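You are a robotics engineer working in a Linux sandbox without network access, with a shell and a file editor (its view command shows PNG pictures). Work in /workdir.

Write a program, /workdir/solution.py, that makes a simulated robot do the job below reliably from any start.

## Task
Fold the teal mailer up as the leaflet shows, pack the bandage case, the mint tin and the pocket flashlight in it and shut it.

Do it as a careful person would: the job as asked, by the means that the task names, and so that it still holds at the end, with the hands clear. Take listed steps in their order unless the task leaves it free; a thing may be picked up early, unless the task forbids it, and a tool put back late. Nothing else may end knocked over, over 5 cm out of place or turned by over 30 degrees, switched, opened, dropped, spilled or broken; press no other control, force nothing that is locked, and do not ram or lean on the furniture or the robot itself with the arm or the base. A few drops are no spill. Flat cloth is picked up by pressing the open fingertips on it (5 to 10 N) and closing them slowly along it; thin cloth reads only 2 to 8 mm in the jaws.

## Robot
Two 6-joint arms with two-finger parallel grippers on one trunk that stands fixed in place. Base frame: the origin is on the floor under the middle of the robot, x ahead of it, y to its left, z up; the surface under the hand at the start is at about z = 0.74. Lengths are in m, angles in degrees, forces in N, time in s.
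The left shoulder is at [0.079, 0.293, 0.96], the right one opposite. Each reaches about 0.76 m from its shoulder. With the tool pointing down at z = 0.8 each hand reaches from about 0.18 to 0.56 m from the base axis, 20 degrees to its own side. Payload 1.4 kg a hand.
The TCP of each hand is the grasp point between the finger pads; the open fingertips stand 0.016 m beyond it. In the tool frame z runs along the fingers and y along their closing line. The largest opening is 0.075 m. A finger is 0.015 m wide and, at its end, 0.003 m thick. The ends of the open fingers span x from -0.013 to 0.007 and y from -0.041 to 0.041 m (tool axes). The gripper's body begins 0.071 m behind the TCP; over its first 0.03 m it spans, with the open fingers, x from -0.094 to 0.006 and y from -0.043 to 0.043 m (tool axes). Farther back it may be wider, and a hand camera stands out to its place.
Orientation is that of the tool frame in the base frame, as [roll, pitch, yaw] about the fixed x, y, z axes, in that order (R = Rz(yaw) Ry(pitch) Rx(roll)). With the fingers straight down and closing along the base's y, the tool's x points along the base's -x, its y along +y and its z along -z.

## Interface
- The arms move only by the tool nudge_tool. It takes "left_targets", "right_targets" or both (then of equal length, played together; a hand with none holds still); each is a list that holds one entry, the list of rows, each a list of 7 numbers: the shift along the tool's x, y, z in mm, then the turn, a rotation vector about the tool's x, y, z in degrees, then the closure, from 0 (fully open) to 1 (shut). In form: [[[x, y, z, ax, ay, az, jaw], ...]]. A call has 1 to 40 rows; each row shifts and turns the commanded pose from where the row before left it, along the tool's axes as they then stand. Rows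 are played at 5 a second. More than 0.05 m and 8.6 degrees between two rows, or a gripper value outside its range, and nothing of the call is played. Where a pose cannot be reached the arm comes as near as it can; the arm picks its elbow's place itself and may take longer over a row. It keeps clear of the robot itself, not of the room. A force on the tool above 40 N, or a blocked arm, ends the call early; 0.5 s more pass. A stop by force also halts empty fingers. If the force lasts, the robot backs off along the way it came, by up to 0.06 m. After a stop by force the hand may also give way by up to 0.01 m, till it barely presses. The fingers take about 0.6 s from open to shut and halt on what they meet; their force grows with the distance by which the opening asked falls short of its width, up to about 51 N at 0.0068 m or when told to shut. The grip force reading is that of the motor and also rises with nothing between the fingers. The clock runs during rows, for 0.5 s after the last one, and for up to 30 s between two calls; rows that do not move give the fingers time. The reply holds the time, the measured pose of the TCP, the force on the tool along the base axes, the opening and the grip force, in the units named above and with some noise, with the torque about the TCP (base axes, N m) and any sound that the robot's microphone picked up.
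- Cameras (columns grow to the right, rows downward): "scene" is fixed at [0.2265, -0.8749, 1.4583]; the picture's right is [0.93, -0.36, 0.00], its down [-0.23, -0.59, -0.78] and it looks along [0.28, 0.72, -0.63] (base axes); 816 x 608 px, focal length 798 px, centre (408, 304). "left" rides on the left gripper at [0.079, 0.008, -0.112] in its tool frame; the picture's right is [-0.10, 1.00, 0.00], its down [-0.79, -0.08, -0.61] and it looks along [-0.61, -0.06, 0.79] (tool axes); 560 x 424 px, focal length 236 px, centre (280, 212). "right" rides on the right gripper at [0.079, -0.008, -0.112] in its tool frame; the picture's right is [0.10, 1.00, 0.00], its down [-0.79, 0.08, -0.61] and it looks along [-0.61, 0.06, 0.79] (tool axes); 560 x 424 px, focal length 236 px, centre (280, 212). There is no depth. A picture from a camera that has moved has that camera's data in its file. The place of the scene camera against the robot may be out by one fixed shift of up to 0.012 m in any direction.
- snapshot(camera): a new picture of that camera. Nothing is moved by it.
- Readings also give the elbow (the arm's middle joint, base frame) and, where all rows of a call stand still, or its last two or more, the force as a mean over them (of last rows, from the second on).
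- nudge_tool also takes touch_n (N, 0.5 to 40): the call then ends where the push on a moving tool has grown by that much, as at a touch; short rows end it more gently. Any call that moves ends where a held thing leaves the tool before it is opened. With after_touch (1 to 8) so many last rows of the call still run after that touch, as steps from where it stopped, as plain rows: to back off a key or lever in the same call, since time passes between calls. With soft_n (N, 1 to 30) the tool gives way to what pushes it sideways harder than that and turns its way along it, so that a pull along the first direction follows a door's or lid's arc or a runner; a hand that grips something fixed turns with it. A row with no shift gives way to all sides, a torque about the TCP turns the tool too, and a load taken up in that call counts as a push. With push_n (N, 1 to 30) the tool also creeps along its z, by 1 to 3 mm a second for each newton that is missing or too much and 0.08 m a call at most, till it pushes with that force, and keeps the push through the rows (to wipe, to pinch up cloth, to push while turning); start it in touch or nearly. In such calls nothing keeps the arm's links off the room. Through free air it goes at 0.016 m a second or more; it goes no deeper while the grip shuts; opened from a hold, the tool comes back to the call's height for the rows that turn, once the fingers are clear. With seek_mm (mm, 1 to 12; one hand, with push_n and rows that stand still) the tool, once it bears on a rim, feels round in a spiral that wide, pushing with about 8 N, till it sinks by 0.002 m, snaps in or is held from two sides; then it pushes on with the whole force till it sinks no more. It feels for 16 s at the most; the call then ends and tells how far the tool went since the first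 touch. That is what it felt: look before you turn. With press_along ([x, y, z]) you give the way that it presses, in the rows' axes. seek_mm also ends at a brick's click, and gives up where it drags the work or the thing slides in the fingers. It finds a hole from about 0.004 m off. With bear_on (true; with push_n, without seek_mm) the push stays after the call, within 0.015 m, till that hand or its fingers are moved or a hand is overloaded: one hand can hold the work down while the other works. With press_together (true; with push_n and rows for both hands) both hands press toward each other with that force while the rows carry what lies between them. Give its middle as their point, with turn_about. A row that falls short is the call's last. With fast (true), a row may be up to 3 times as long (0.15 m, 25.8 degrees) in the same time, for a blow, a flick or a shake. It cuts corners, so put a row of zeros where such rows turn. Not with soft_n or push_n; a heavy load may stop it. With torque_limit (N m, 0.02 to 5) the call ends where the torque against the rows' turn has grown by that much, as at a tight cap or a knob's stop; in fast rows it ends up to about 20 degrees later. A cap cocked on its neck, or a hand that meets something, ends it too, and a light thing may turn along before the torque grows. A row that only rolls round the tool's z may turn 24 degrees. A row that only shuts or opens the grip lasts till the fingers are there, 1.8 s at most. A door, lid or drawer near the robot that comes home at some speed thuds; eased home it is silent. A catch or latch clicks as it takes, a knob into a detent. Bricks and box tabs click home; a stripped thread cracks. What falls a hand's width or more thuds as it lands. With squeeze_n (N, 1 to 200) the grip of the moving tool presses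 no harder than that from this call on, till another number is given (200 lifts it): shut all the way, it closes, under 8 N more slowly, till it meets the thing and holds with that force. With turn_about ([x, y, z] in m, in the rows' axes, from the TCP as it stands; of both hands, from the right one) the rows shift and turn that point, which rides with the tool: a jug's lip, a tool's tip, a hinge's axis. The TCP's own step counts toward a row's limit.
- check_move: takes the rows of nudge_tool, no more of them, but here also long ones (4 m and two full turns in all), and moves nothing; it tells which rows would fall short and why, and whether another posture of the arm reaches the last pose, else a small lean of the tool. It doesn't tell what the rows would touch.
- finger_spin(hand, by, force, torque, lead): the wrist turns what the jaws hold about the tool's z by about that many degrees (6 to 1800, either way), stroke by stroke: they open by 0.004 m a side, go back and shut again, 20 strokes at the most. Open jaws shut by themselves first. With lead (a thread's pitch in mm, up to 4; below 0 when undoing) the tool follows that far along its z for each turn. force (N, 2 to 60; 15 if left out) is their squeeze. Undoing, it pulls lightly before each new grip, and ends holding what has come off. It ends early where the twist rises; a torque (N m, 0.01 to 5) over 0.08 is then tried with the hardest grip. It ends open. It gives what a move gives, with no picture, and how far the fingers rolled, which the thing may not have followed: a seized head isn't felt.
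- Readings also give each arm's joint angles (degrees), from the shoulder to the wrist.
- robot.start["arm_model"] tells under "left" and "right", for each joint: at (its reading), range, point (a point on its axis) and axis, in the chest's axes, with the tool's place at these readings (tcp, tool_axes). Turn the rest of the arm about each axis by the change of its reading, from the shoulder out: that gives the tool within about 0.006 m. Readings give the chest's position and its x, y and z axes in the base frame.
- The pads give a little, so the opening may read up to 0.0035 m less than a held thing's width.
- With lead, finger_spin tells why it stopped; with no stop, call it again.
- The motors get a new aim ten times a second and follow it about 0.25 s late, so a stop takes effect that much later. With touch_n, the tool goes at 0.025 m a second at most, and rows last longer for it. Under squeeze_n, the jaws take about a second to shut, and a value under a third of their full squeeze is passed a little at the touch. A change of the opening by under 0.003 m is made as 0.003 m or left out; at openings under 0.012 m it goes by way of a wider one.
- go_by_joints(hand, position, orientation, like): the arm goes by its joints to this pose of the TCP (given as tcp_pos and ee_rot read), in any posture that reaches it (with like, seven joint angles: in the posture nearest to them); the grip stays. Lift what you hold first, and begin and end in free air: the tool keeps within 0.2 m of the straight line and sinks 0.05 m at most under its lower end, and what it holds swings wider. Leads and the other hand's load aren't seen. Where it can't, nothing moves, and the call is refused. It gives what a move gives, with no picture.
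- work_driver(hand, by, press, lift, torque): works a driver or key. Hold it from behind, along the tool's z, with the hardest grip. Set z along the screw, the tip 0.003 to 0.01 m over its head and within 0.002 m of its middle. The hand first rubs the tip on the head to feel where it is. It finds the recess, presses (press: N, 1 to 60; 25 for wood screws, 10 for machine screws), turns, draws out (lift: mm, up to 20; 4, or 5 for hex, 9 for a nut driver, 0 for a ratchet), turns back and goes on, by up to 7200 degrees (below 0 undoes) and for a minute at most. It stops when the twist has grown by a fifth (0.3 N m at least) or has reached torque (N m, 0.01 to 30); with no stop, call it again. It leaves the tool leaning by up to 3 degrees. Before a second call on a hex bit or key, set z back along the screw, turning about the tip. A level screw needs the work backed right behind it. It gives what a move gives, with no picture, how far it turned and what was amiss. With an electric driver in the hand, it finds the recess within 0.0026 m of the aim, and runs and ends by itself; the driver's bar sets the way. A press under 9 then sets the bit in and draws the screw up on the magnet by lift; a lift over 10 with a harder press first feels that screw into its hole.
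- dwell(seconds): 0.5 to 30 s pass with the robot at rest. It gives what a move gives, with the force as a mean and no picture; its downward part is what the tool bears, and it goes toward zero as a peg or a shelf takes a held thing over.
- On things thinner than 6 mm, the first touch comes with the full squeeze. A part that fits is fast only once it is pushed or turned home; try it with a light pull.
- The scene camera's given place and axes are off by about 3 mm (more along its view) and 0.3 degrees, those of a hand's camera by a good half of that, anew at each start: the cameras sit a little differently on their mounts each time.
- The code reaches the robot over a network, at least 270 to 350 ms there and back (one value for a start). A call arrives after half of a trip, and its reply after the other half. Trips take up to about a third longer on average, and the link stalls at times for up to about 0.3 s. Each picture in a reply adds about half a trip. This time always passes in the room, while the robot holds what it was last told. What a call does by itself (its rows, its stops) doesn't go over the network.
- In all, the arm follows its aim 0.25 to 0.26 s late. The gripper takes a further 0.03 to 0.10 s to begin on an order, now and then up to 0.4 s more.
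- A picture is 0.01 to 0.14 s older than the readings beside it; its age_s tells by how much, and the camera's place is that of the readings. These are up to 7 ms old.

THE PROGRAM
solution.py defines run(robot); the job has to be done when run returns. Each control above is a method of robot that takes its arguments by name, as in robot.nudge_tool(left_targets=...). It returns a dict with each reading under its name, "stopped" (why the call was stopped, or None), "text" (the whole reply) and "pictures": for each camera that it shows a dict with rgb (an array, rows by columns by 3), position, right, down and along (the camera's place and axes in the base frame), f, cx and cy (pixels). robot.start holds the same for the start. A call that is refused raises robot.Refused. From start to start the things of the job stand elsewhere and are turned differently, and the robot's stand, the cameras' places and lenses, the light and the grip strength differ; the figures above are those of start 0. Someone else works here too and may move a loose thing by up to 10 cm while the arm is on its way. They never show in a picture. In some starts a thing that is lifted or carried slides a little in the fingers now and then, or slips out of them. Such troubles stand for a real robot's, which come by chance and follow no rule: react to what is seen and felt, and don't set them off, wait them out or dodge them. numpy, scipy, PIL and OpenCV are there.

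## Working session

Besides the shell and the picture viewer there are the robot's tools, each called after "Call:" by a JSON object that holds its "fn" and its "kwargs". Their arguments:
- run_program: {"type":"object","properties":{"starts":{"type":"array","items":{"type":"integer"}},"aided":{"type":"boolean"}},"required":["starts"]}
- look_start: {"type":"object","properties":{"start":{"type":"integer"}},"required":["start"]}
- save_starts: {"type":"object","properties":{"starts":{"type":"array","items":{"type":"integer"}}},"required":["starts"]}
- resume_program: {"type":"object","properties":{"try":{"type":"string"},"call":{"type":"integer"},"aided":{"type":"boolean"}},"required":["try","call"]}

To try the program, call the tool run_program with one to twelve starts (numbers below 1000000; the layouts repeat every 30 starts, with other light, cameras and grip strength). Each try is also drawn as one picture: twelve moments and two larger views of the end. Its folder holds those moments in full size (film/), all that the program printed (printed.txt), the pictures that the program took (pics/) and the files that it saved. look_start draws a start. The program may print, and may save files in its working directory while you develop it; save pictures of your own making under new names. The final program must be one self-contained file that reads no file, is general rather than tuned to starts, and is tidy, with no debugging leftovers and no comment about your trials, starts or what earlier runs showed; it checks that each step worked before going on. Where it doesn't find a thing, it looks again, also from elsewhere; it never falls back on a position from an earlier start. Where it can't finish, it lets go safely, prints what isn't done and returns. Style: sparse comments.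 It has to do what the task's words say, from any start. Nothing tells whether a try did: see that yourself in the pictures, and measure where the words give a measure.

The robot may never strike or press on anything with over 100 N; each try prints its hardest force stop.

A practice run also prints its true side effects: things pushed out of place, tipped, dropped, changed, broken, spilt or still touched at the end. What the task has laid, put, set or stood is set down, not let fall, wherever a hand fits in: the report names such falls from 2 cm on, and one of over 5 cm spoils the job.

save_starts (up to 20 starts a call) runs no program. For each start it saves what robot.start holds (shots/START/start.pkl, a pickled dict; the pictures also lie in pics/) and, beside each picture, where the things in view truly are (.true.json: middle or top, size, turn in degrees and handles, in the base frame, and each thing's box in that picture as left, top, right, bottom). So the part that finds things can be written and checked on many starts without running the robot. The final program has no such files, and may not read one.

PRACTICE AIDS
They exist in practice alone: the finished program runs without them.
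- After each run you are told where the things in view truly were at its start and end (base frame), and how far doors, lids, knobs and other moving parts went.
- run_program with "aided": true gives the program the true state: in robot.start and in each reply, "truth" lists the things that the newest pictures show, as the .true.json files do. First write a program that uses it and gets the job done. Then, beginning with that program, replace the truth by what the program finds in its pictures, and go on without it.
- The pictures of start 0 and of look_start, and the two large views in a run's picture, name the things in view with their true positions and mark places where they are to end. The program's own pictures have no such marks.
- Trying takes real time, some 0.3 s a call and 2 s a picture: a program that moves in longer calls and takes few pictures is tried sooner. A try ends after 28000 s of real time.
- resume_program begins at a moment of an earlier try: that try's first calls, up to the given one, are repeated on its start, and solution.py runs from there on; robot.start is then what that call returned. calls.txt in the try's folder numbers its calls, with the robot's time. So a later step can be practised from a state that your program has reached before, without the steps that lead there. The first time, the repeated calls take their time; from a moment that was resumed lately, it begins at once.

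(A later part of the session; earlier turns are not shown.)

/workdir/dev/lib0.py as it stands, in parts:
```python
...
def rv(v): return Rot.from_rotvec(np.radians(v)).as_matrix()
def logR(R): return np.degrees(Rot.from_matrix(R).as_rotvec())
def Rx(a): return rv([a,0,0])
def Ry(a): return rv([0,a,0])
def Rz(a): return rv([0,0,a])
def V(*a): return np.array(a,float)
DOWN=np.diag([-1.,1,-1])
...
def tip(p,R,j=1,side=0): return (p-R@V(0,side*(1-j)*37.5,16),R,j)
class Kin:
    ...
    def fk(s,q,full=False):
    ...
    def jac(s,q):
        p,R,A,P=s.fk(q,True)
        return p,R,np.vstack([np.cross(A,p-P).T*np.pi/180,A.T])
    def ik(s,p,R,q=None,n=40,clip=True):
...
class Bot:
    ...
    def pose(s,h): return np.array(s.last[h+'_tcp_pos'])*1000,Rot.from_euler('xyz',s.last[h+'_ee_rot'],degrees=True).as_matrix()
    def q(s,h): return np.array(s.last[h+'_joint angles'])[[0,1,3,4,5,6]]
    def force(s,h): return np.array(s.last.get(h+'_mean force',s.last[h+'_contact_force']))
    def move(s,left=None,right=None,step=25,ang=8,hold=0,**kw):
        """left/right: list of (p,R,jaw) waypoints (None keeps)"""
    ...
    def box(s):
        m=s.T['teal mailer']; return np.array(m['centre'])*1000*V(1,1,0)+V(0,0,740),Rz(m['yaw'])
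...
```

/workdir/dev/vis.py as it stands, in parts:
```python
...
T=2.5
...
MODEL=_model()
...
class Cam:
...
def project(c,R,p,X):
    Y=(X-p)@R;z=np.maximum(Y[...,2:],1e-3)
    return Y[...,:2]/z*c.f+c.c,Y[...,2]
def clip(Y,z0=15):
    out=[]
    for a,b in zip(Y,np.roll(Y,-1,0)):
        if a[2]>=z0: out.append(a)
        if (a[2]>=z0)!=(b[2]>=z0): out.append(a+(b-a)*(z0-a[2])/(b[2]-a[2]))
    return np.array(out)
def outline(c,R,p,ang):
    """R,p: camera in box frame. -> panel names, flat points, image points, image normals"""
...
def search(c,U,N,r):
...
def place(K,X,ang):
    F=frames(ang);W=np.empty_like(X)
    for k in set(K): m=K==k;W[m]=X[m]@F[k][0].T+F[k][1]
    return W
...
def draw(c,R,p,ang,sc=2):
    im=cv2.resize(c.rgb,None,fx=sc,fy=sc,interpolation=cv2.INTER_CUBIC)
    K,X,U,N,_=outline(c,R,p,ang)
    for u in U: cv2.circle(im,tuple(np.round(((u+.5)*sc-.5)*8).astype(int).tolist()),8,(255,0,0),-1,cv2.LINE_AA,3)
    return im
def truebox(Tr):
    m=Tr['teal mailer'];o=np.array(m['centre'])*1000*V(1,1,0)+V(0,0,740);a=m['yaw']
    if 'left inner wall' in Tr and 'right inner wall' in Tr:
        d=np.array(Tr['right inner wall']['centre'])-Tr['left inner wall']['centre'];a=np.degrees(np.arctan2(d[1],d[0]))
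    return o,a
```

```bash
cd /workdir; head -c 600 runs/015_start30/calls.txt; echo; ls shots/0 shots/0/pics; python3 - <<'EOF'
import json
t=json.load(open('/workdir/shots/0/pics/000_scene.true.json'))
t=t if isinstance(t,list) else t.get('things',t)
for x in list(t)[:7]: print(json.dumps(x)[:600])
EOF
```

```text
1 1.7 s nudge_tool
2 3.8 s nudge_tool
3 4.2 s snapshot
4 6.5 s nudge_tool
5 6.9 s snapshot
6 8.7 s nudge_tool
7 9.1 s snapshot
8 11.4 s nudge_tool
9 11.8 s snapshot
10 14.6 s nudge_tool
11 14.9 s snapshot
12 17.2 s nudge_tool
13 17.5 s snapshot
14 20.1 s nudge_tool
15 20.5 s snapshot
16 22.4 s nudge_tool
17 22.8 s snapshot
18 25.0 s nudge_tool
19 25.4 s snapshot
20 27.4 s nudge_tool
21 27.8 s snapshot
22 29.8 s nudge_tool
23 30.2 s snapshot
24 35.4 s nudge_tool
25 35.8 s snapshot
26 39.0 s nudge_tool
27 39.4 s snapshot
28 41.4 s nudge_tool
29 41.8 s snapshot
30 43.6 s nudge_tool
31 43.9 s snap
shots/0:
pics
start.pkl

shots/0/pics:
000_left.json
000_left.png
000_left.true.json
000_right.json
000_right.png
000_right.true.json
000_scene.json
000_scene.png
000_scene.true.json
{"name": "teal mailer", "centre": [0.404, -0.029, 0.741], "size": [0.206, 0.123, 0.003], "yaw": -96.0, "tilt": 0, "foot_top_z": [0.74, 0.743], "box": [259, 261, 371, 368]}
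{"name": "bandage case", "centre": [0.353, 0.295, 0.748], "size": [0.085, 0.052, 0.016], "yaw": 60.0, "tilt": 0, "foot_top_z": [0.74, 0.756], "box": [207, 182, 234, 216]}
{"name": "teal mailer inside", "top": [0.408, -0.029, 0.743], "size": [0.162, 0.096], "yaw": -96.0}
{"name": "mint tin", "centre": [0.558, 0.266, 0.748], "size": [0.06, 0.042, 0.016], "yaw": 144.0, "tilt": 0, "foot_top_z": [0.74, 0.756], "box": [333, 173, 372, 196]}
{"name": "pocket flashlight", "centre": [0.424, -0.342, 0.748], "size": [0.076, 0.028, 0.016], "yaw": -22.0, "tilt": 0, "foot_top_z": [0.74, 0.756], "box": [368, 456, 437, 484]}
{"name": "teal mailer left front ear", "centre": [0.323, 0.108, 0.741], "handles": [[0.33, 0.13, 0.741]], "moves": "turns", "axis": [0.99, -0.11, 0.0], "pivot": [0.318, 0.081, 0.741], "now": -0.0, "shut_open": [90.0, 0.0], "box": [213, 253, 258, 282]}
{"name": "teal mailer left wall top", "centre": [0.424, 0.148, 0.741], "moves": "turns", "axis": [0.99, -0.11, 0.0], "pivot": [0.424, 0.144, 0.741], "now": 0.0, "shut_open": [90.0, 0.0], "box": [256, 234, 331, 246]}
```

```bash
cd /workdir; cat > solution.py <<'EOF'
import sys; sys.path.insert(0,'/workdir/dev')
from lib0 import *
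def run(robot):
    b=Bot(robot); D=[]
    rng=np.random.default_rng(1)
    def go(P,tag,**k):
        b.move(**P,hold=3,**k)
        for h in P: D.append(dict(h=h,tag=tag,q=b.q(h),pose=b.pose(h),cmd=list(b.cmd[h]),F=b.force(h),M=np.array(b.last[h+'_wrist_torque'])))
    H=(('right',1),('left',-1))
    for i in range(24):
        if i%4==0: c=V(rng.uniform(300,450),rng.uniform(140,250),rng.uniform(820,900));w=V(rng.uniform(-20,20),rng.uniform(-20,5),rng.uniform(-60,0))
        else: c=c+rng.uniform(-12,12,3);w=w+rng.uniform(-4,4,3)
        go({h:[(c*V(1,-s,1),Rx(s*w[0])@Ry(w[1])@Rz(s*w[2])@DOWN,1)] for h,s in H},'free')
    o,B=b.box()
    for h,s in H:
        p=o+V(0,-s*30,0)
        go({h:[tip(p+V(0,0,60),DOWN),tip(p,DOWN),tip(p+V(0,0,-35),DOWN)]},'press')
        for d in ((15,0),(-15,0),(0,0),(0,15),(0,-15),(0,0)):
            go({h:[tip(p+V(*d,-35),DOWN)]},'press')
        for a in (8,-8): go({h:[tip(p+V(0,0,-35),Rz(a)@DOWN)]},'press')
        b.move(**{h:[tip(p+V(0,0,100),DOWN),(V(320,-s*250,900),DOWN)]})
    pickle.dump((robot.start['arm_model'],D),open('cal.pkl','wb'))
EOF
cat > tmp/stiff.py <<'EOF'
import sys,glob; sys.path.insert(0,'/workdir/dev')
from lib0 import *
np.set_printoptions(precision=2,suppress=True,linewidth=200)
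for f in sorted(glob.glob('/workdir/runs/016*/cal.pkl')):
  am,D=pickle.load(open(f,'rb'))
  for h in('right','left'):
    k=Kin(am[h]);TA=[];DQ=[];S=[];prev=None;G=[];Q=[]
    for d in D:
        if d['h']!=h: continue
        q1,e=k.ik(*d['pose'],d['q']);qc,e=k.ik(d['cmd'][0],d['cmd'][1],d['q'])
        p,R,J=k.jac(q1);J=np.vstack([J[:3]*180/np.pi/1000,J[3:]])
        TA.append(-J.T@np.r_[d['F'],d['M']]);DQ.append(qc-q1);S.append(q1-prev if prev is not None else 0*q1);prev=q1;G.append(d['tag']=='free');Q.append(q1)
    TA,DQ,S,G,Q=map(np.array,(TA,DQ,S,G,Q))
    print(f[-20:],h)
    for j in range(6):
        c=np.polyfit(np.radians(DQ[:,j]),TA[:,j],1);m=G&(abs(S[:,j])>.5)
        d=np.linalg.lstsq(np.c_[np.sign(S[m,j]),np.ones(m.sum())],DQ[m,j],rcond=None)[0]
        print('  j',j,'K,off',c,'res %.2f'%(np.polyval(c,np.radians(DQ[:,j]))-TA[:,j]).std(),'range',V(DQ[:,j].min(),DQ[:,j].max()),'fric,bias deg',d,'res %.2f'%(d[0]*np.sign(S[m,j])+d[1]-DQ[m,j]).std())
EOF
```

```text
(no output)
```

Call:
{"fn": "run_program", "kwargs": {"starts": [30,29], "aided": true}}

```text
start 30: the program ran to its end; ended at 91 s after 44 calls; force stops 0; side effects: none; picture: runs/016_start30/film.png
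truly, at the start (base frame, m): teal mailer middle [0.404, -0.029, 0.741], turned -96.0 degrees; bandage case middle [0.353, 0.296, 0.748], turned 60.0 degrees; teal mailer inside top [0.408, -0.029, 0.743], turned -96.0 degrees; mint tin middle [0.558, 0.266, 0.748], turned 144.0 degrees; pocket flashlight middle [0.424, -0.342, 0.748], turned -22.0 degrees; teal mailer left front ear middle [0.323, 0.108, 0.741], turned to -0.0 degrees (shut 90.0, open 0.0); teal mailer right front ear middle [0.295, -0.145, 0.741], turned to -0.0 degrees (shut 90.0, open 0.0); teal mailer front wall middle [0.308, -0.018, 0.741], turned to 0.0 degrees (shut 90.0, open 0.0); teal mailer right outer wall middle [0.389, -0.167, 0.741], turned to 0.0 degrees (shut 90.0, open 0.0); teal mailer left outer wall middle [0.42, 0.109, 0.741], turned to 0.0 degrees (shut 90.0, open 0.0); teal mailer left wall top middle [0.424, 0.148, 0.741], turned to 0.0 degrees (shut 90.0, open 0.0); teal mailer right wall top middle [0.385, -0.206, 0.741], turned to 0.0 degrees (shut 90.0, open 0.0); teal mailer left inner wall middle [0.428, 0.186, 0.741], turned to 0.0 degrees (shut 90.0, open 0.0); teal mailer right inner wall middle [0.38, -0.244, 0.741], turned to 0.0 degrees (shut 90.0, open 0.0); teal mailer right back ear middle [0.485, -0.166, 0.741], turned to 0.0 degrees (shut 90.0, open 0.0); teal mailer back wall middle [0.501, -0.04, 0.741], turned to -0.0 degrees (shut 90.0, open 0.0)
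truly, at the end (base frame, m): teal mailer middle [0.404, -0.029, 0.742], turned -96.0 degrees; bandage case middle [0.353, 0.296, 0.748], turned 60.0 degrees; teal mailer inside top [0.408, -0.029, 0.743], turned -96.0 degrees; mint tin middle [0.558, 0.266, 0.748], turned 144.0 degrees; pocket flashlight middle [0.424, -0.342, 0.748], turned -22.0 degrees; teal mailer right inner wall middle [0.38, -0.244, 0.742], turned to 0.0 degrees (shut 90.0, open 0.0); teal mailer right wall top middle [0.385, -0.206, 0.742], turned to -0.0 degrees (shut 90.0, open 0.0); teal mailer right outer wall middle [0.389, -0.167, 0.742], turned to 0.0 degrees (shut 90.0, open 0.0); teal mailer right front ear middle [0.295, -0.145, 0.742], turned to 0.0 degrees (shut 90.0, open 0.0); teal mailer left inner wall middle [0.428, 0.186, 0.742], turned to -0.0 degrees (shut 90.0, open 0.0); teal mailer left front ear middle [0.323, 0.108, 0.742], turned to 0.0 degrees (shut 90.0, open 0.0); teal mailer left wall top middle [0.424, 0.148, 0.742], turned to -0.0 degrees (shut 90.0, open 0.0); teal mailer left outer wall middle [0.42, 0.109, 0.742], turned to 0.0 degrees (shut 90.0, open 0.0); teal mailer right back ear middle [0.485, -0.166, 0.742], turned to 0.0 degrees (shut 90.0, open 0.0); teal mailer front wall middle [0.308, -0.018, 0.741], turned to 0.0 degrees (shut 90.0, open 0.0); teal mailer left back ear middle [0.513, 0.087, 0.742], turned to 0.0 degrees (shut 90.0, open 0.0)
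truly, parts that move: teal mailer left front ear turns from 90 (shut) to 0 (open) degrees: -0 at the start, -0 to -0 on the way, 0 at the end; teal mailer right front ear turns from 90 (shut) to 0 (open) degrees: -0 at the start, -0 to -0 on the way, 0 at the end; teal mailer front wall turns from 90 (shut) to 0 (open) degrees: 0 at the start, 0 to 0 on the way, 0 at the end; teal mailer right outer wall turns from 90 (shut) to 0 (open) degrees: 0 at the start, 0 to 0 on the way, 0 at the end; teal mailer left outer wall turns from 90 (shut) to 0 (open) degrees: 0 at the start, 0 to 0 on the way, 0 at the end; teal mailer left wall top turns from 90 (shut) to 0 (open) degrees: 0 at the start, 0 to 0 on the way, -0 at the end; teal mailer right wall top turns from 90 (shut) to 0 (open) degrees: 0 at the start, 0 to 0 on the way, -0 at the end; teal mailer left inner wall turns from 90 (shut) to 0 (open) degrees: 0 at the start, 0 to 0 on the way, -0 at the end

start 29: the program ran to its end; ended at 89 s after 44 calls; force stops 0; side effects: none; picture: runs/016_start29/film.png
truly, at the start (base frame, m): teal mailer middle [0.38, 0.06, 0.741], turned -100.0 degrees; bandage case middle [0.413, 0.421, 0.748], turned -52.0 degrees; teal mailer inside top [0.384, 0.059, 0.743], turned -100.0 degrees; mint tin middle [0.604, 0.262, 0.748], turned 12.0 degrees; pocket flashlight middle [0.477, -0.294, 0.748], turned -158.0 degrees; teal mailer right front ear middle [0.264, -0.05, 0.741], turned to -0.0 degrees (shut 90.0, open 0.0); teal mailer right outer wall middle [0.356, -0.077, 0.741], turned to 0.0 degrees (shut 90.0, open 0.0); teal mailer right wall top middle [0.35, -0.116, 0.741], turned to 0.0 degrees (shut 90.0, open 0.0); teal mailer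 right inner wall middle [0.343, -0.153, 0.741], turned to 0.0 degrees (shut 90.0, open 0.0); teal mailer front wall middle [0.284, 0.076, 0.741], turned to 0.0 degrees (shut 90.0, open 0.0); teal mailer right back ear middle [0.452, -0.082, 0.741], turned to 0.0 degrees (shut 90.0, open 0.0); teal mailer back wall middle [0.475, 0.043, 0.741], turned to -0.0 degrees (shut 90.0, open 0.0); teal mailer left front ear middle [0.307, 0.202, 0.741], turned to -0.0 degrees (shut 90.0, open 0.0); teal mailer right lid wing middle [0.55, -0.09, 0.741], turned to 0.0 degrees (shut 90.0, open 0.0); teal mailer left inner wall middle [0.416, 0.273, 0.741], turned to 0.0 degrees (shut 90.0, open 0.0); teal mailer left outer wall middle [0.403, 0.197, 0.741], turned to 0.0 degrees (shut 90.0, open 0.0)
truly, at the end (base frame, m): teal mailer middle [0.38, 0.06, 0.742], turned -100.0 degrees; bandage case middle [0.413, 0.421, 0.748], turned -52.0 degrees; teal mailer inside top [0.384, 0.059, 0.743], turned -100.0 degrees; mint tin middle [0.604, 0.262, 0.748], turned 12.0 degrees; pocket flashlight middle [0.477, -0.294, 0.748], turned -158.0 degrees; teal mailer left front ear middle [0.307, 0.202, 0.742], turned to 0.0 degrees (shut 90.0, open 0.0); teal mailer left wall top middle [0.41, 0.235, 0.742], turned to -0.0 degrees (shut 90.0, open 0.0); teal mailer left inner wall middle [0.416, 0.273, 0.742], turned to -0.0 degrees (shut 90.0, open 0.0); teal mailer left outer wall middle [0.403, 0.197, 0.742], turned to 0.0 degrees (shut 90.0, open 0.0); teal mailer right inner wall middle [0.343, -0.153, 0.742], turned to 0.0 degrees (shut 90.0, open 0.0); teal mailer right wall top middle [0.35, -0.116, 0.742], turned to -0.0 degrees (shut 90.0, open 0.0); teal mailer right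 outer wall middle [0.356, -0.077, 0.742], turned to 0.0 degrees (shut 90.0, open 0.0); teal mailer front wall middle [0.284, 0.076, 0.742], turned to 0.0 degrees (shut 90.0, open 0.0); teal mailer left back ear middle [0.495, 0.169, 0.742], turned to 0.0 degrees (shut 90.0, open 0.0); teal mailer right front ear middle [0.264, -0.05, 0.742], turned to -0.0 degrees (shut 90.0, open 0.0); teal mailer right back ear middle [0.452, -0.082, 0.742], turned to 0.0 degrees (shut 90.0, open 0.0)
truly, parts that move: teal mailer right front ear turns from 90 (shut) to 0 (open) degrees: -0 at the start, -0 to -0 on the way, -0 at the end; teal mailer right outer wall turns from 90 (shut) to 0 (open) degrees: 0 at the start, 0 to 0 on the way, 0 at the end; teal mailer right wall top turns from 90 (shut) to 0 (open) degrees: 0 at the start, 0 to 0 on the way, -0 at the end; teal mailer right inner wall turns from 90 (shut) to 0 (open) degrees: 0 at the start, 0 to 0 on the way, 0 at the end; teal mailer front wall turns from 90 (shut) to 0 (open) degrees: 0 at the start, 0 to 0 on the way, 0 at the end; teal mailer right back ear turns from 90 (shut) to 0 (open) degrees: 0 at the start, 0 to 0 on the way, 0 at the end; teal mailer back wall turns from 90 (shut) to 0 (open) degrees: -0 at the start, -0 to -0 on the way, 0 at the end; teal mailer left front ear turns from 90 (shut) to 0 (open) degrees: -0 at the start, -0 to -0 on the way, 0 at the end
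```

```bash
cd /workdir; cat runs/016*/log.txt | cut -c1-150; python3 tmp/stiff.py
```

```text
/016_start29/cal.pkl right
  j 0 K,off [39.2   0.15] res 0.22 range [-0.55  1.53] fric,bias deg [ 0.3  -0.06] res 0.10
  j 1 K,off [71.75 -0.19] res 1.18 range [-1.17  4.19] fric,bias deg [ 0.64 -0.02] res 0.15
  j 2 K,off [71.52 -0.16] res 0.34 range [-0.92  3.09] fric,bias deg [ 0.51 -0.06] res 0.16
  j 3 K,off [ 7.67 -0.3 ] res 0.64 range [-5.73  0.52] fric,bias deg [ 0.33 -0.05] res 0.19
  j 4 K,off [4.85 0.  ] res 0.10 range [-0.68  1.28] fric,bias deg [0.46 0.04] res 0.16
  j 5 K,off [5.23 0.03] res 0.07 range [-0.61  1.51] fric,bias deg [0.33 0.  ] res 0.16
/016_start29/cal.pkl left
  j 0 K,off [35.13  0.12] res 0.18 range [-0.44  1.52] fric,bias deg [ 0.33 -0.02] res 0.07
  j 1 K,off [69.58 -0.28] res 1.03 range [-1.25  4.67] fric,bias deg [0.68 0.06] res 0.17
  j 2 K,off [81.31 -0.02] res 0.34 range [-0.9   2.55] fric,bias deg [ 0.56 -0.03] res 0.20
  j 3 K,off [ 5.34 -0.27] res 0.56 range [-6.34  0.68] fric,bias deg [ 0.48 -0.09] res 0.19
  j 4 K,off [ 3.35 -0.01] res 0.11 range [-0.83  1.27] fric,bias deg [0.52 0.05] res 0.16
  j 5 K,off [4.15 0.03] res 0.06 range [-0.64  1.22] fric,bias deg [0.44 0.01] res 0.13
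/016_start30/cal.pkl right
  j 0 K,off [38.47  0.1 ] res 0.25 range [-0.66  1.33] fric,bias deg [0.29 0.07] res 0.14
  j 1 K,off [68.15 -0.27] res 1.04 range [-1.14  4.64] fric,bias deg [0.74 0.01] res 0.27
  j 2 K,off [71.3   0.17] res 0.37 range [-1.46  2.43] fric,bias deg [ 0.63 -0.17] res 0.25
  j 3 K,off [10.04 -0.26] res 0.53 range [-6.07  0.75] fric,bias deg [ 0.39 -0.01] res 0.18
  j 4 K,off [5.1  0.01] res 0.11 range [-0.82  1.4 ] fric,bias deg [ 0.48 -0.04] res 0.18
  j 5 K,off [4.68 0.03] res 0.07 range [-0.93  1.54] fric,bias deg [0.4  0.08] res 0.19
/016_start30/cal.pkl left
  j 0 K,off [40.56  0.11] res 0.27 range [-0.51  1.32] fric,bias deg [0.22 0.02] res 0.14
  j 1 K,off [74.03 -0.35] res 1.24 range [-0.94  4.55] fric,bias deg [0.74 0.09] res 0.26
  j 2 K,off [63.63  0.  ] res 0.47 range [-1.26  3.2 ] fric,bias deg [ 0.62 -0.15] res 0.33
  j 3 K,off [ 6.97 -0.3 ] res 0.64 range [-5.97  0.63] fric,bias deg [0.31 0.01] res 0.29
  j 4 K,off [ 9.31 -0.01] res 0.09 range [-0.67  1.44] fric,bias deg [0.4  0.04] res 0.12
  j 5 K,off [4.66 0.03] res 0.08 range [-0.55  1.36] fric,bias deg [0.39 0.06] res 0.20
```

```bash
cd /workdir; cat > tmp/stiff2.py <<'EOF'
import sys,glob; sys.path.insert(0,'/workdir/dev')
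from lib0 import *
np.set_printoptions(precision=2,suppress=True,linewidth=200)
for f in sorted(glob.glob('/workdir/runs/016*/cal.pkl'))[1:]:
  am,D=pickle.load(open(f,'rb'))
  for h in('right',):
    k=Kin(am[h])
    for d in [d for d in D if d['h']==h][18:]:
        q1,e=k.ik(*d['pose'],d['q']);qc,e=k.ik(d['cmd'][0],d['cmd'][1],d['q'])
        p,R,J=k.jac(q1);J=np.vstack([J[:3]*180/np.pi/1000,J[3:]])
        w=-np.linalg.solve(J.T,np.radians(qc-q1)*V(80,80,80,10,10,10))
        print(d['tag'],'dq',qc-q1,'F',d['F'],'M',d['M'],'| model',w,'tip',(p+R@V(0,0,16)).round(1))
EOF
python3 tmp/stiff2.py
```

```text
free dq [ 0.38  0.37 -0.52 -0.51  0.21  0.51] F [-1.83 -0.87 -0.11] M [ 0.03 -0.02  0.03] | model [-4.38 -2.87 -0.13  0.56 -0.98 -0.15] tip [ 333.5 -207.9  836.1]
free dq [ 0.4   0.5  -0.9   0.54  0.2   0.57] F [-2.03 -0.97  0.05] M [0.02 0.   0.03] | model [-7.43 -3.59 -1.51  0.82 -1.87 -0.29] tip [ 340.3 -198.9  832.3]
free dq [ 0.09  0.53 -0.65  0.15  0.65  0.01] F [-2.45 -0.1  -0.35] M [0.07 0.   0.02] | model [-6.67 -1.72 -1.3   0.5  -1.65 -0.03] tip [ 387.8 -232.7  862.7]
free dq [ 0.42 -0.52  0.31 -0.57  0.43  0.46] F [ 2.15  0.06 -0.09] M [0.   0.   0.03] | model [ 4.92 -0.88  0.31  0.13  1.29  0.05] tip [ 379.9 -228.7  855.7]
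free dq [-0.34  1.09 -0.99  0.15 -0.24 -0.49] F [-2.11  0.   -0.41] M [-0.06 -0.03 -0.01] | model [-11.92  -0.73  -1.56   0.26  -2.94  -0.11] tip [ 389.  -232.3  866. ]
free dq [-0.46  0.66  0.32 -0.51  0.02  0.17] F [0.79 0.62 0.7 ] M [-0.01  0.01  0.03] | model [-1.36  1.6   2.74 -0.32 -0.18  0.01] tip [ 398.  -230.4  859.1]
press dq [ 0.12  4.4   1.22 -4.67 -0.37 -0.58] F [-1.21 -2.38 14.02] M [-0.01  0.03 -0.05] | model [-6.42 -4.13 15.19  0.48 -1.5  -0.28] tip [409.7 -57.4 742.5]
press dq [-0.21  4.48  0.3  -6.07  0.56 -0.6 ] F [-4.64 -2.94 13.82] M [-0.02 -0.05 -0.09] | model [-15.61  -8.39  14.82   1.61  -3.48  -0.51] tip [411.4 -59.2 742.4]
press dq [ 1.23  4.01  2.43 -3.37  0.2   0.87] F [ 3.02 -2.17 16.01] M [-0.02  0.06  0.04] | model [ 6.87 -0.64 14.96 -0.51  1.52  0.17] tip [409.1 -56.8 742.3]
press dq [ 0.28  4.51  0.98 -4.36  0.12 -0.12] F [-3.09 -3.59 14.63] M [0.01 0.   0.  ] | model [-8.81 -6.35 15.15  1.05 -2.1  -0.3 ] tip [409.8 -57.3 742.5]
press dq [ 1.33  4.64  0.44 -5.42 -0.73  1.03] F [-2.2  -5.88 14.98] M [0.02 0.05 0.03] | model [-12.13 -12.8   15.21   2.23  -3.02  -0.35] tip [409.1 -56.  742.6]
press dq [-0.42  3.95  2.16 -3.98  1.4  -0.93] F [ 1.46  0.85 14.55] M [-0.05  0.06 -0.02] | model [ 2.43  3.28 14.7  -0.95  0.81  0.02] tip [411.3 -60.3 742.2]
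press dq [ 0.79  4.63  0.57 -3.79  1.36  0.48] F [-2.87 -4.11 14.37] M [0.06 0.04 0.02] | model [-12.4  -10.48  14.91   2.12  -3.    -0.44] tip [410.1 -57.4 742.2]
press dq [ 0.75  4.3   1.21 -4.42  1.14 -0.66] F [-2.84 -3.65 13.66] M [ 0.02  0.03 -0.06] | model [-5.37 -5.71 14.72  1.01 -1.22 -0.35] tip [410.2 -56.8 742.4]
press dq [ 0.35  3.99  1.9  -5.18  0.59  1.54] F [ 1.3  -0.93 15.3 ] M [-0.04  0.09  0.11] | model [ 2.34 -0.55 14.99 -0.48  0.7   0.28] tip [409.5 -57.6 742.3]
```

```bash
cd /workdir
cat > dev/core.py <<'EOF'
import re, pickle
import numpy as np, cv2
from scipy.ndimage import map_coordinates
from scipy.spatial.transform import Rotation as Rot
from lib0 import rv,logR,Rx,Ry,Rz,V,Kin
from vis import MODEL,T,Cam,project,outline,search,place,frames,draw,truebox
HANDS=('left','right');SIDE={'left':-1,'right':1};OTHER={'left':'right','right':'left'}
TABLE=740.
STIFF=np.radians([80,80,80,10,10,10.])*1000
FRICTION=V(.28,.65,.55,.35,.42,.38)
UP=V(0,0,1)
def unit(v): return np.asarray(v,float)/np.linalg.norm(v)
def sind(a): return np.sin(np.radians(a))
def cosd(a): return np.cos(np.radians(a))
HINGES=[k for k in MODEL if k!='base']
IX={'left':slice(0,6),'right':slice(6,12),'box':slice(12,15),'scene':slice(15,21),'mleft':slice(21,24),'mright':slice(24,27)}
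IX.update({k:27+i for i,k in enumerate(HINGES)})
NX=27+len(HINGES)
class Goal:
    """true pose of the TCP, jaw closure, force put on the work, and the tool point that puts it"""
    def __init__(s,p,R,jaw,F=(0,0,0),pt=(0,0,16)): s.p=np.array(p,float);s.R=R;s.jaw=jaw;s.F=np.array(F,float);s.pt=np.array(pt,float)
    def tip(s): return s.p+s.R@s.pt
    def to(s,o,u):
        R=s.R@rv(logR(s.R.T@o.R)*u);pt=s.pt+(o.pt-s.pt)*u
        return Goal(s.tip()+(o.tip()-s.tip())*u-R@pt,R,s.jaw+(o.jaw-s.jaw)*u,s.F+(o.F-s.F)*u,pt)
    def but(s,d=(0,0,0),jaw=None,F=None): return Goal(s.p+d,s.R,s.jaw if jaw is None else jaw,s.F if F is None else F,s.pt)
class Arm: pass
class Short(Exception): pass
class Bot:
    def __init__(s,robot):
        s.r=robot;s.last=robot.start;s.calls=0;s.f=open('log.txt','a');s.T={};s.fresh={};s.npic=0
        s.take(robot.start);s.calls=0
        if 'arm_model' not in robot.start: return
        s.x=np.zeros(NX);sig=np.full(NX,.5)
        for h in HANDS: sig[IX[h]]=(1,1.5,2,2.5,1.5,2);sig[IX['m'+h]]=1.5
        sig[IX['box']]=(20,20,8);sig[IX['scene']]=(8,8,8,.3,.3,.3)
        s.P=np.diag(sig**2);s.arm={}
        for h in HANDS:
            a=s.arm[h]=Arm();a.kin=Kin(robot.start['arm_model'][h]);s.resync(h,1-s.last[h+'_opening']/.075)
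    def log(s,*a): print(*[np.round(x,1).tolist() if isinstance(x,np.ndarray) else round(float(x),2) if isinstance(x,float) else x for x in a],file=s.f,flush=True)
    def take(s,r):
        s.calls+=1
        if 'left_tcp_pos' in r: s.last=r
        for k,v in r.items():
            if k not in('stopped','text','time_s','truth','pictures','arm_model','taken','stops so far') and not k.startswith(('left_','right_','chest')) and 'joints allow' not in k: s.log('EXTRA',k,str(v)[:200])
        s.fresh={t['name'].replace('teal mailer ',''):t for t in r.get('truth') or []};s.T.update(s.fresh)
        return r
    def reading(s,h): return np.array(s.last[h+'_tcp_pos'])*1000,Rot.from_euler('xyz',s.last[h+'_ee_rot'],degrees=True).as_matrix()
    def q(s,h): return s.arm[h].kin.ik(*s.reading(h),np.array(s.last[h+'_joint angles'])[[0,1,3,4,5,6]],clip=False)[0]
    def true(s,h): return s.arm[h].kin.fk(s.q(h)+s.x[IX[h]])
    def force(s,h): return np.array(s.last.get(h+'_mean force',s.last[h+'_contact_force']))
    def opening(s,h): return s.last[h+'_opening']*1000
    def box(s,x=None):
        b=(s.x if x is None else x)[IX['box']];return V(b[0],b[1],TABLE),Rz(b[2])
    def angles(s,x=None): return {k:(s.x if x is None else x)[IX[k]] for k in HINGES}
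    def resync(s,h,jaw):
        a=s.arm[h];a.cmd=s.reading(h);a.q=s.q(h);a.fr=np.zeros(6);a.trim=np.zeros(6);a.goal=Goal(*s.true(h),jaw)
    def doubt(s,k,sig,val=None):
        i=np.atleast_1d(np.arange(NX)[IX[k]])
        if val is not None: s.x[i]=val;s.P[i,:]=0;s.P[:,i]=0
        s.P[i,i]+=np.asarray(sig,float)**2
    def tipat(s,h):
        o,B=s.box();p,R=s.true(h);return B.T@(p+R@s.arm[h].goal.pt-o)
    def at(s,h,point,along=(0,0,-1),plate=(0,1,0),jaw=1,finger=None,F=(0,0,0),side=None,depth=16):
        """goal in the box's frame, given for the right side and mirrored for the left"""
        o,B=s.box();M=B*V(SIDE[h] if side is None else side,1,1)
        z=unit(M@along);x=-M@plate;x=unit(x-z*(x@z));R=np.stack([x,np.cross(z,x),z],1)
        pt=V(0,0 if finger is None else np.sign((M@finger)@R[:,1])*(1-jaw)*37.5,depth)
        return Goal(o+M@point-R@pt,R,jaw,M@F,pt)
    def move(s,ways,step=30,turn=7,hold=0,**kw):
        n=max(map(len,ways.values()));path={h:[] for h in ways};cur={h:s.arm[h].goal for h in ways}
        for i in range(n):
            nxt={h:w[min(i,len(w)-1)] for h,w in ways.items()}
            m=max(max(np.linalg.norm(nxt[h].p-cur[h].p)/step,np.linalg.norm(logR(cur[h].R.T@nxt[h].R))/turn,np.linalg.norm(nxt[h].F-cur[h].F)/4,abs(nxt[h].jaw-cur[h].jaw)*3) for h in ways)
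            m=max(1,int(np.ceil(m-1e-6)))
            for h in ways: path[h]+=[cur[h].to(nxt[h],k/m) for k in range(1,m+1)]
            cur=nxt
        plan={}
        for h in ways:
            a=s.arm[h];q,fr,trim=a.q,a.fr,a.trim;plan[h]=[(a.cmd,q,fr,trim,a.goal)]
            for g in path[h]:
                qt,e=a.kin.ik(g.p,g.R,q+s.x[IX[h]],clip=False);qn=qt-s.x[IX[h]]
                fr=np.clip(fr+(qn-q)/.25,-1,1);trim=trim*np.exp(-np.abs(qn-q).max()/15);q=qn
                J=a.kin.jac(qt)[2];tau=J[:3].T@g.F*180/np.pi+J[3:].T@np.cross(g.R@g.pt,g.F)
                qc=q+tau/STIFF+fr*FRICTION+trim
                lim=np.clip(qc,a.kin.lim[:,0]+1,a.kin.lim[:,1]-1)
                if e>3 or np.abs(lim-qc).max()>.01: s.log('LIMIT',h,e,qc,g.tip())
                plan[h].append((a.kin.fk(lim),q,fr,trim,g))
        rows={h:[] for h in ways};state={h:[] for h in ways}
        for i in range(1,len(plan[h])):
            m=max(max(np.linalg.norm(P[i][0][0]-P[i-1][0][0])/48,np.linalg.norm(logR(P[i-1][0][1].T@P[i][0][1]))/8.4) for P in plan.values());m=max(1,int(np.ceil(m)))
            for h,P in plan.items():
                (p0,R0),(p1,R1)=P[i-1][0],P[i][0];w=logR(R0.T@R1)/m;R=R0
                for k in range(1,m+1):
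                    rows[h].append([*map(float,R.T@(p1-p0)/m),*map(float,w),float(np.clip(P[i][4].jaw,0,1))]);R=R@rv(w)
                    state[h].append(((p0+(p1-p0)*k/m,R),)+P[i][1:])
        for h in ways: rows[h]+=[[0.]*6+rows[h][-1][6:]]*hold;state[h]+=state[h][-1:]*hold
        for i in range(0,len(rows[h]),40):
            r=s.take(s.r.nudge_tool(**{h+'_targets':[rows[h][i:i+40]] for h in ways},**kw))
            short={h:int(re.search(r'row (\d+)',str(v)).group(1)) for h in ways for k,v in r.items() if k.startswith(h+' hand out of reach')}
            last=i+min(short.values(),default=len(rows[h][i:i+40]))-1
            for h in ways:
                a=s.arm[h];q0=a.q;a.cmd,a.q,a.fr,a.trim,a.goal=state[h][last]
                if r['stopped'] or h in short: s.resync(h,a.goal.jaw)
                s.doubt(h,.05+.25*np.minimum(np.abs(a.q-q0)/10,1))
            if r['stopped'] or short: s.log('STOP',r['stopped']);return False
        return True
    def settle(s,*hands,tol=1.,n=2):
        for i in range(n):
            todo={}
            for h in hands:
                a=s.arm[h];p,R=s.true(h);g=a.goal
                if np.linalg.norm(p+R@g.pt-g.tip())>tol:
                    a.trim=a.trim+np.clip(a.q-s.q(h),-.8,.8);todo[h]=[g]
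            if not todo: break
            s.move(todo)
    def view(s,name):
        pic=s.take(s.r.snapshot(camera=name))['pictures'][name];return s.camera(name,pic)
    def camera(s,name,pic):
        c=Cam(pic);c.name=name
        if name in HANDS:
            c.q=s.q(name);p,R=s.arm[name].kin.fk(c.q);c.p=R.T@(c.p-p);c.R=R.T@c.R
        return c
    def campose(s,c,x=None):
        x=s.x if x is None else x
        if c.name=='scene': e=x[IX['scene']];return rv(e[3:])@c.R,c.p+e[:3]
        p,R=s.arm[c.name].kin.fk(c.q+x[IX[c.name]]);return R@c.R,p+R@(c.p+x[IX['m'+c.name]])
    def inbox(s,c,x=None):
        R,p=s.campose(c,x);o,B=s.box(x);return B.T@R,B.T@(p-o)
    def look(s,*names,radii=(16,10,6,4,3,3),tag=None):
        cams=[s.view(n) if isinstance(n,str) else n for n in names];x=s.x.copy();H0=np.linalg.inv(s.P)
        for r in radii:
            E=[];Js=[];stat=[]
            for c in cams:
                K,X,U,N,_=outline(c,*s.inbox(c,x),s.angles(x))
                if not len(U): continue
                d,g=search(c,U,N,r);K,X,U,N=K[g],X[g],(U+d[:,None]*N)[g],N[g];stat.append((int(g.sum()),len(g)))
                def res(x): return ((project(c,*s.inbox(c,x),place(K,X,s.angles(x)))[0]-U)*N).sum(1)
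                e=res(x);J=np.zeros((len(e),NX))
                for k in ['box',c.name]+['m'+c.name]*(c.name in HANDS)+HINGES:
                    for i in np.atleast_1d(np.arange(NX)[IX[k]]): y=x.copy();y[i]+=.02;J[:,i]=(res(y)-e)/.02
                E.append(e);Js.append(J)
            e=np.concatenate(E);J=np.vstack(Js);dx=np.zeros(NX)
            for sc in (r/2,r/4,r/5):
                w=1/(1+((e+J@dx)/sc)**2)**2/max(1.2,r/2.5)**2
                H=J.T@(J*w[:,None])+H0;dx=-np.linalg.solve(H,J.T@(w*e)+H0@(x-s.x))
            x+=dx
        s.x=x;s.P=np.linalg.inv(H)
        if tag:
            s.npic+=1;cv2.imwrite(f'v{s.calls:03d}_{tag}.png',np.hstack([cv2.resize(draw(c,*s.inbox(c),s.angles(),1),None,fx=424/c.h,fy=424/c.h) for c in cams])[...,::-1])
            s.log('look',tag,stat,'med',float(np.median(abs(e+J@dx))),'box',s.x[IX['box']],' '.join(f'{k}={v:.0f}' for k,v in s.angles().items() if abs(v)>1.5))
        return cams
    def ang(s):
        ab=lambda n:''.join(w[0] for w in n.split()).upper()
        m=s.T.get('teal mailer')
        return f"| T{m['centre']} y{m['yaw']} t{m['tilt']} "+' '.join(f"{ab(n)}={t['now']:.0f}" for n,t in sorted(s.fresh.items()) if 'now' in t and abs(t['now'])>.5) if m else ''
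    def check(s,name):
        d={k:v for k,v in s.__dict__.items() if k not in('r','f','last')}
        pickle.dump(d,open(f'ck_{name}.pkl','wb'));s.log('CHECKPOINT',name,s.calls)
    def restore(s,path): s.__dict__.update(pickle.load(open(path,'rb')))
EOF
cat > dev/job.py <<'EOF'
from core import *
def lean(fwd=0,inward=0):
    """finger direction: tipped away from the robot and toward the box's middle"""
    return unit([-np.tan(np.radians(inward)),np.tan(np.radians(fwd)),-1])
def turned(a): return V(-sind(a),cosd(a),0)
class Job(Bot):
    def park(s,*hands):
        w={}
        for h in hands:
            g=s.arm[h].goal;d=np.diag([-1.,1,-1])
            w[h]=[g.but(UP*max(0,TABLE+130-g.p[2]),F=(0,0,0)),Goal(V(330,-230*SIDE[h],920),Rz(20*SIDE[h])@d,0)]
        s.move(w,step=45)
    def drag(s,target):
        for i in range(3):
            b=s.x[IX['box']].copy();d=target-b
            if np.abs(d[:2]).max()<6 and abs(d[2])<2: return
            h='right';k=dict(jaw=0,plate=turned(20))
            s.move({h:[s.at(h,(0,0,80),**k),s.at(h,(0,0,20),**k)]});s.look(h)
            s.move({h:[s.at(h,(0,0,T),**k),s.at(h,(0,0,T),F=(0,0,-7),**k)]},step=10)
            s.x[IX['box']]=target;F=s.box()[1].T@unit(np.r_[d[:2],0]+1e-6)*3
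            s.move({h:[s.at(h,(0,0,T),F=F-7*UP,**k)]},step=15,turn=4)
            s.move({h:[s.at(h,(0,0,T),**k),s.at(h,(0,0,70),**k)]},step=15)
            s.doubt('box',(10,10,4));s.look(h,'scene',radii=(30,20,12,8,5,3,3),tag='drag');s.log(s.ang())
    def hold(s,h,x,y,force=14,plate=20):
        k=dict(along=lean(10,20),plate=turned(plate))
        return [s.at(h,(x,y,60),**k),s.at(h,(x,y,T+3),**k),s.at(h,(x,y,T),F=(0,0,-force),**k)]
    def release(s,h):
        g=s.arm[h].goal.but(F=(0,0,0));return [g,g.but(UP*60)]
    def lift(s,h,hinge,out,L,plate,tilt=12,push=6,down=1.5,step=10,top=35,fwd=0,side=None,name=''):
        hinge,out=V(*hinge,0),V(*out,0);g=OTHER[h]
        al=unit(-UP*cosd(tilt)-out*sind(tilt)+V(0,np.tan(np.radians(fwd)),0))
        def P(r,z,F=(0,0,0)): return s.at(h,hinge+out*r+UP*z,al,plate,0,out,F,side)
        def A(a,f): e=out*cosd(a)+UP*sind(a);return P(L*cosd(a),L*sind(a)+.3,-e*f)
        def lg(t): d=s.tipat(h)*V(side or SIDE[h],1,1)-hinge;s.log('  ',t,'r,z',V(d@out,d[2]),'F',s.box()[1].T@s.force(h),s.ang())
        s.move({h:[P(L+6,70),P(L+6,12)]});s.look(h,tag=name)
        s.move({h:[P(L+4,4)]});s.settle(h);lg('hover')
        s.move({h:[P(L+3,0,-UP*down)]},step=5);lg('down')
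        held=s.arm[g].goal;o,B=s.box();c=B@(out*V(side or SIDE[h],1,1))*push*.6
        s.move({h:[P(L,0,-UP*down-out*push)],g:[held.but(F=held.F+c)]},hold=1);lg('push')
        s.move({h:[A(a,push) for a in np.linspace(0,top,1+int(np.ceil(np.radians(top)*L/step)))[1:]]},step=50);lg('lift')
        s.move({h:[A(top,0),P(L+15,L*sind(top)+10),P(L+15,80)],g:[held]});lg('rest')
EOF
cat > solution.py <<'EOF'
import sys; sys.path.insert(0,'/workdir/dev')
from job import *
def run(robot):
    s=Job(robot);o,a=truebox(s.T);s.x[IX['box']]=o[0],o[1],a
    s.look(*[s.camera(n,robot.start['pictures'][n]) for n in('scene','left','right')],radii=(30,20,12,8,5,3,3),tag='start')
    s.park('left');s.drag(V(380,0,-90));s.park('right');s.check('placed')
    for h,tilt in (('right',12),('left',8)):
        g=OTHER[h]
        s.move({g:s.hold(g,40,60)});s.lift(h,(99.8,90),(1,0),58.2,turned(0),tilt,fwd=5,name='bear');s.doubt('bear'+h[0].upper(),10,10);s.doubt('box',(2,2,1))
        s.move({g:s.release(g)+s.hold(g,40,-60)});s.lift(h,(99.8,-90),(1,0),58.2,turned(0),tilt,name='fear');s.doubt('fear'+h[0].upper(),10,10);s.doubt('box',(2,2,1))
        s.lift(h,(181.1,-20),(1,0),70,turned(0),tilt,name='inner');s.doubt('inner'+h[0].upper(),10,5);s.doubt('box',(2,2,1))
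        s.move({g:s.release(g)});s.park(h,g)
    s.move({'left':s.hold('left',30,20)});s.lift('right',(30,-61.5),(0,-1),70.5,turned(90),12,name='front')
    s.move({'left':s.release('left')});s.park(*HANDS);s.look('scene',tag='end');s.log(s.ang())
EOF
```

```text
(no output)
```

Call:
{"fn": "run_program", "kwargs": {"starts": [30], "aided": true}}

```text
start 30: the program ran to its end; ended at 151 s after 98 calls; force stops 0; side effects: none; picture: runs/017_start30/film.png
truly, at the start (base frame, m): teal mailer middle [0.404, -0.029, 0.741], turned -96.0 degrees; bandage case middle [0.353, 0.296, 0.748], turned 60.0 degrees; teal mailer inside top [0.408, -0.029, 0.743], turned -96.0 degrees; mint tin middle [0.558, 0.266, 0.748], turned 144.0 degrees; pocket flashlight middle [0.424, -0.342, 0.748], turned -22.0 degrees; teal mailer left front ear middle [0.323, 0.108, 0.741], turned to -0.0 degrees (shut 90.0, open 0.0); teal mailer right front ear middle [0.295, -0.145, 0.741], turned to -0.0 degrees (shut 90.0, open 0.0); teal mailer front wall middle [0.308, -0.018, 0.741], turned to 0.0 degrees (shut 90.0, open 0.0); teal mailer right outer wall middle [0.389, -0.167, 0.741], turned to 0.0 degrees (shut 90.0, open 0.0); teal mailer left outer wall middle [0.42, 0.109, 0.741], turned to 0.0 degrees (shut 90.0, open 0.0); teal mailer left wall top middle [0.424, 0.148, 0.741], turned to 0.0 degrees (shut 90.0, open 0.0); teal mailer right wall top middle [0.385, -0.206, 0.741], turned to 0.0 degrees (shut 90.0, open 0.0); teal mailer left inner wall middle [0.428, 0.186, 0.741], turned to 0.0 degrees (shut 90.0, open 0.0); teal mailer right inner wall middle [0.38, -0.244, 0.741], turned to 0.0 degrees (shut 90.0, open 0.0); teal mailer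 right back ear middle [0.485, -0.166, 0.741], turned to 0.0 degrees (shut 90.0, open 0.0); teal mailer back wall middle [0.501, -0.04, 0.741], turned to -0.0 degrees (shut 90.0, open 0.0)
truly, at the end (base frame, m): teal mailer middle [0.372, -0.001, 0.742], turned -95.0 degrees; bandage case middle [0.351, 0.302, 0.748], turned 57.0 degrees; teal mailer inside top [0.376, -0.001, 0.743], turned -95.0 degrees; mint tin middle [0.558, 0.266, 0.748], turned 144.0 degrees; pocket flashlight middle [0.424, -0.342, 0.748], turned -22.0 degrees; teal mailer right inner wall middle [0.353, -0.216, 0.742], turned to -0.2 degrees (shut 90.0, open 0.0); teal mailer left inner wall middle [0.391, 0.214, 0.742], turned to 1.1 degrees (shut 90.0, open 0.0); teal mailer right wall top middle [0.356, -0.178, 0.742], turned to -0.3 degrees (shut 90.0, open 0.0); teal mailer left front ear middle [0.288, 0.134, 0.742], turned to 0.0 degrees (shut 90.0, open 0.0); teal mailer left wall top middle [0.387, 0.176, 0.742], turned to 0.3 degrees (shut 90.0, open 0.0); teal mailer right outer wall middle [0.36, -0.14, 0.742], turned to 0.2 degrees (shut 90.0, open 0.0); teal mailer left outer wall middle [0.384, 0.137, 0.742], turned to 0.0 degrees (shut 90.0, open 0.0); teal mailer right front ear middle [0.265, -0.12, 0.742], turned to 0.0 degrees (shut 90.0, open 0.0); teal mailer right back ear middle [0.456, -0.136, 0.745], turned to 8.2 degrees (shut 90.0, open 0.0); teal mailer left back ear middle [0.478, 0.117, 0.744], turned to 6.0 degrees (shut 90.0, open 0.0); teal mailer front wall middle [0.275, 0.007, 0.742], turned to 0.6 degrees (shut 90.0, open 0.0)
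truly, parts that move: teal mailer left front ear turns from 90 (shut) to 0 (open) degrees: -0 at the start, -0 to -0 on the way, 0 at the end; teal mailer right front ear turns from 90 (shut) to 0 (open) degrees: -0 at the start, -0 to -0 on the way, 0 at the end; teal mailer front wall turns from 90 (shut) to 0 (open) degrees: 0 at the start, 0 to 0.6 on the way, 0.6 at the end; teal mailer right outer wall turns from 90 (shut) to 0 (open) degrees: 0 at the start, 0 to 0.6 on the way, 0.2 at the end; teal mailer left outer wall turns from 90 (shut) to 0 (open) degrees: 0 at the start, 0 to 0 on the way, 0 at the end; teal mailer left wall top turns from 90 (shut) to 0 (open) degrees: 0 at the start, 0 to 15.1 on the way, 0.3 at the end; teal mailer right wall top turns from 90 (shut) to 0 (open) degrees: 0 at the start, -0.3 to 0 on the way, -0.3 at the end; teal mailer left inner wall turns from 90 (shut) to 0 (open) degrees: 0 at the start, 0 to 15.7 on the way, 1.1 at the end
```

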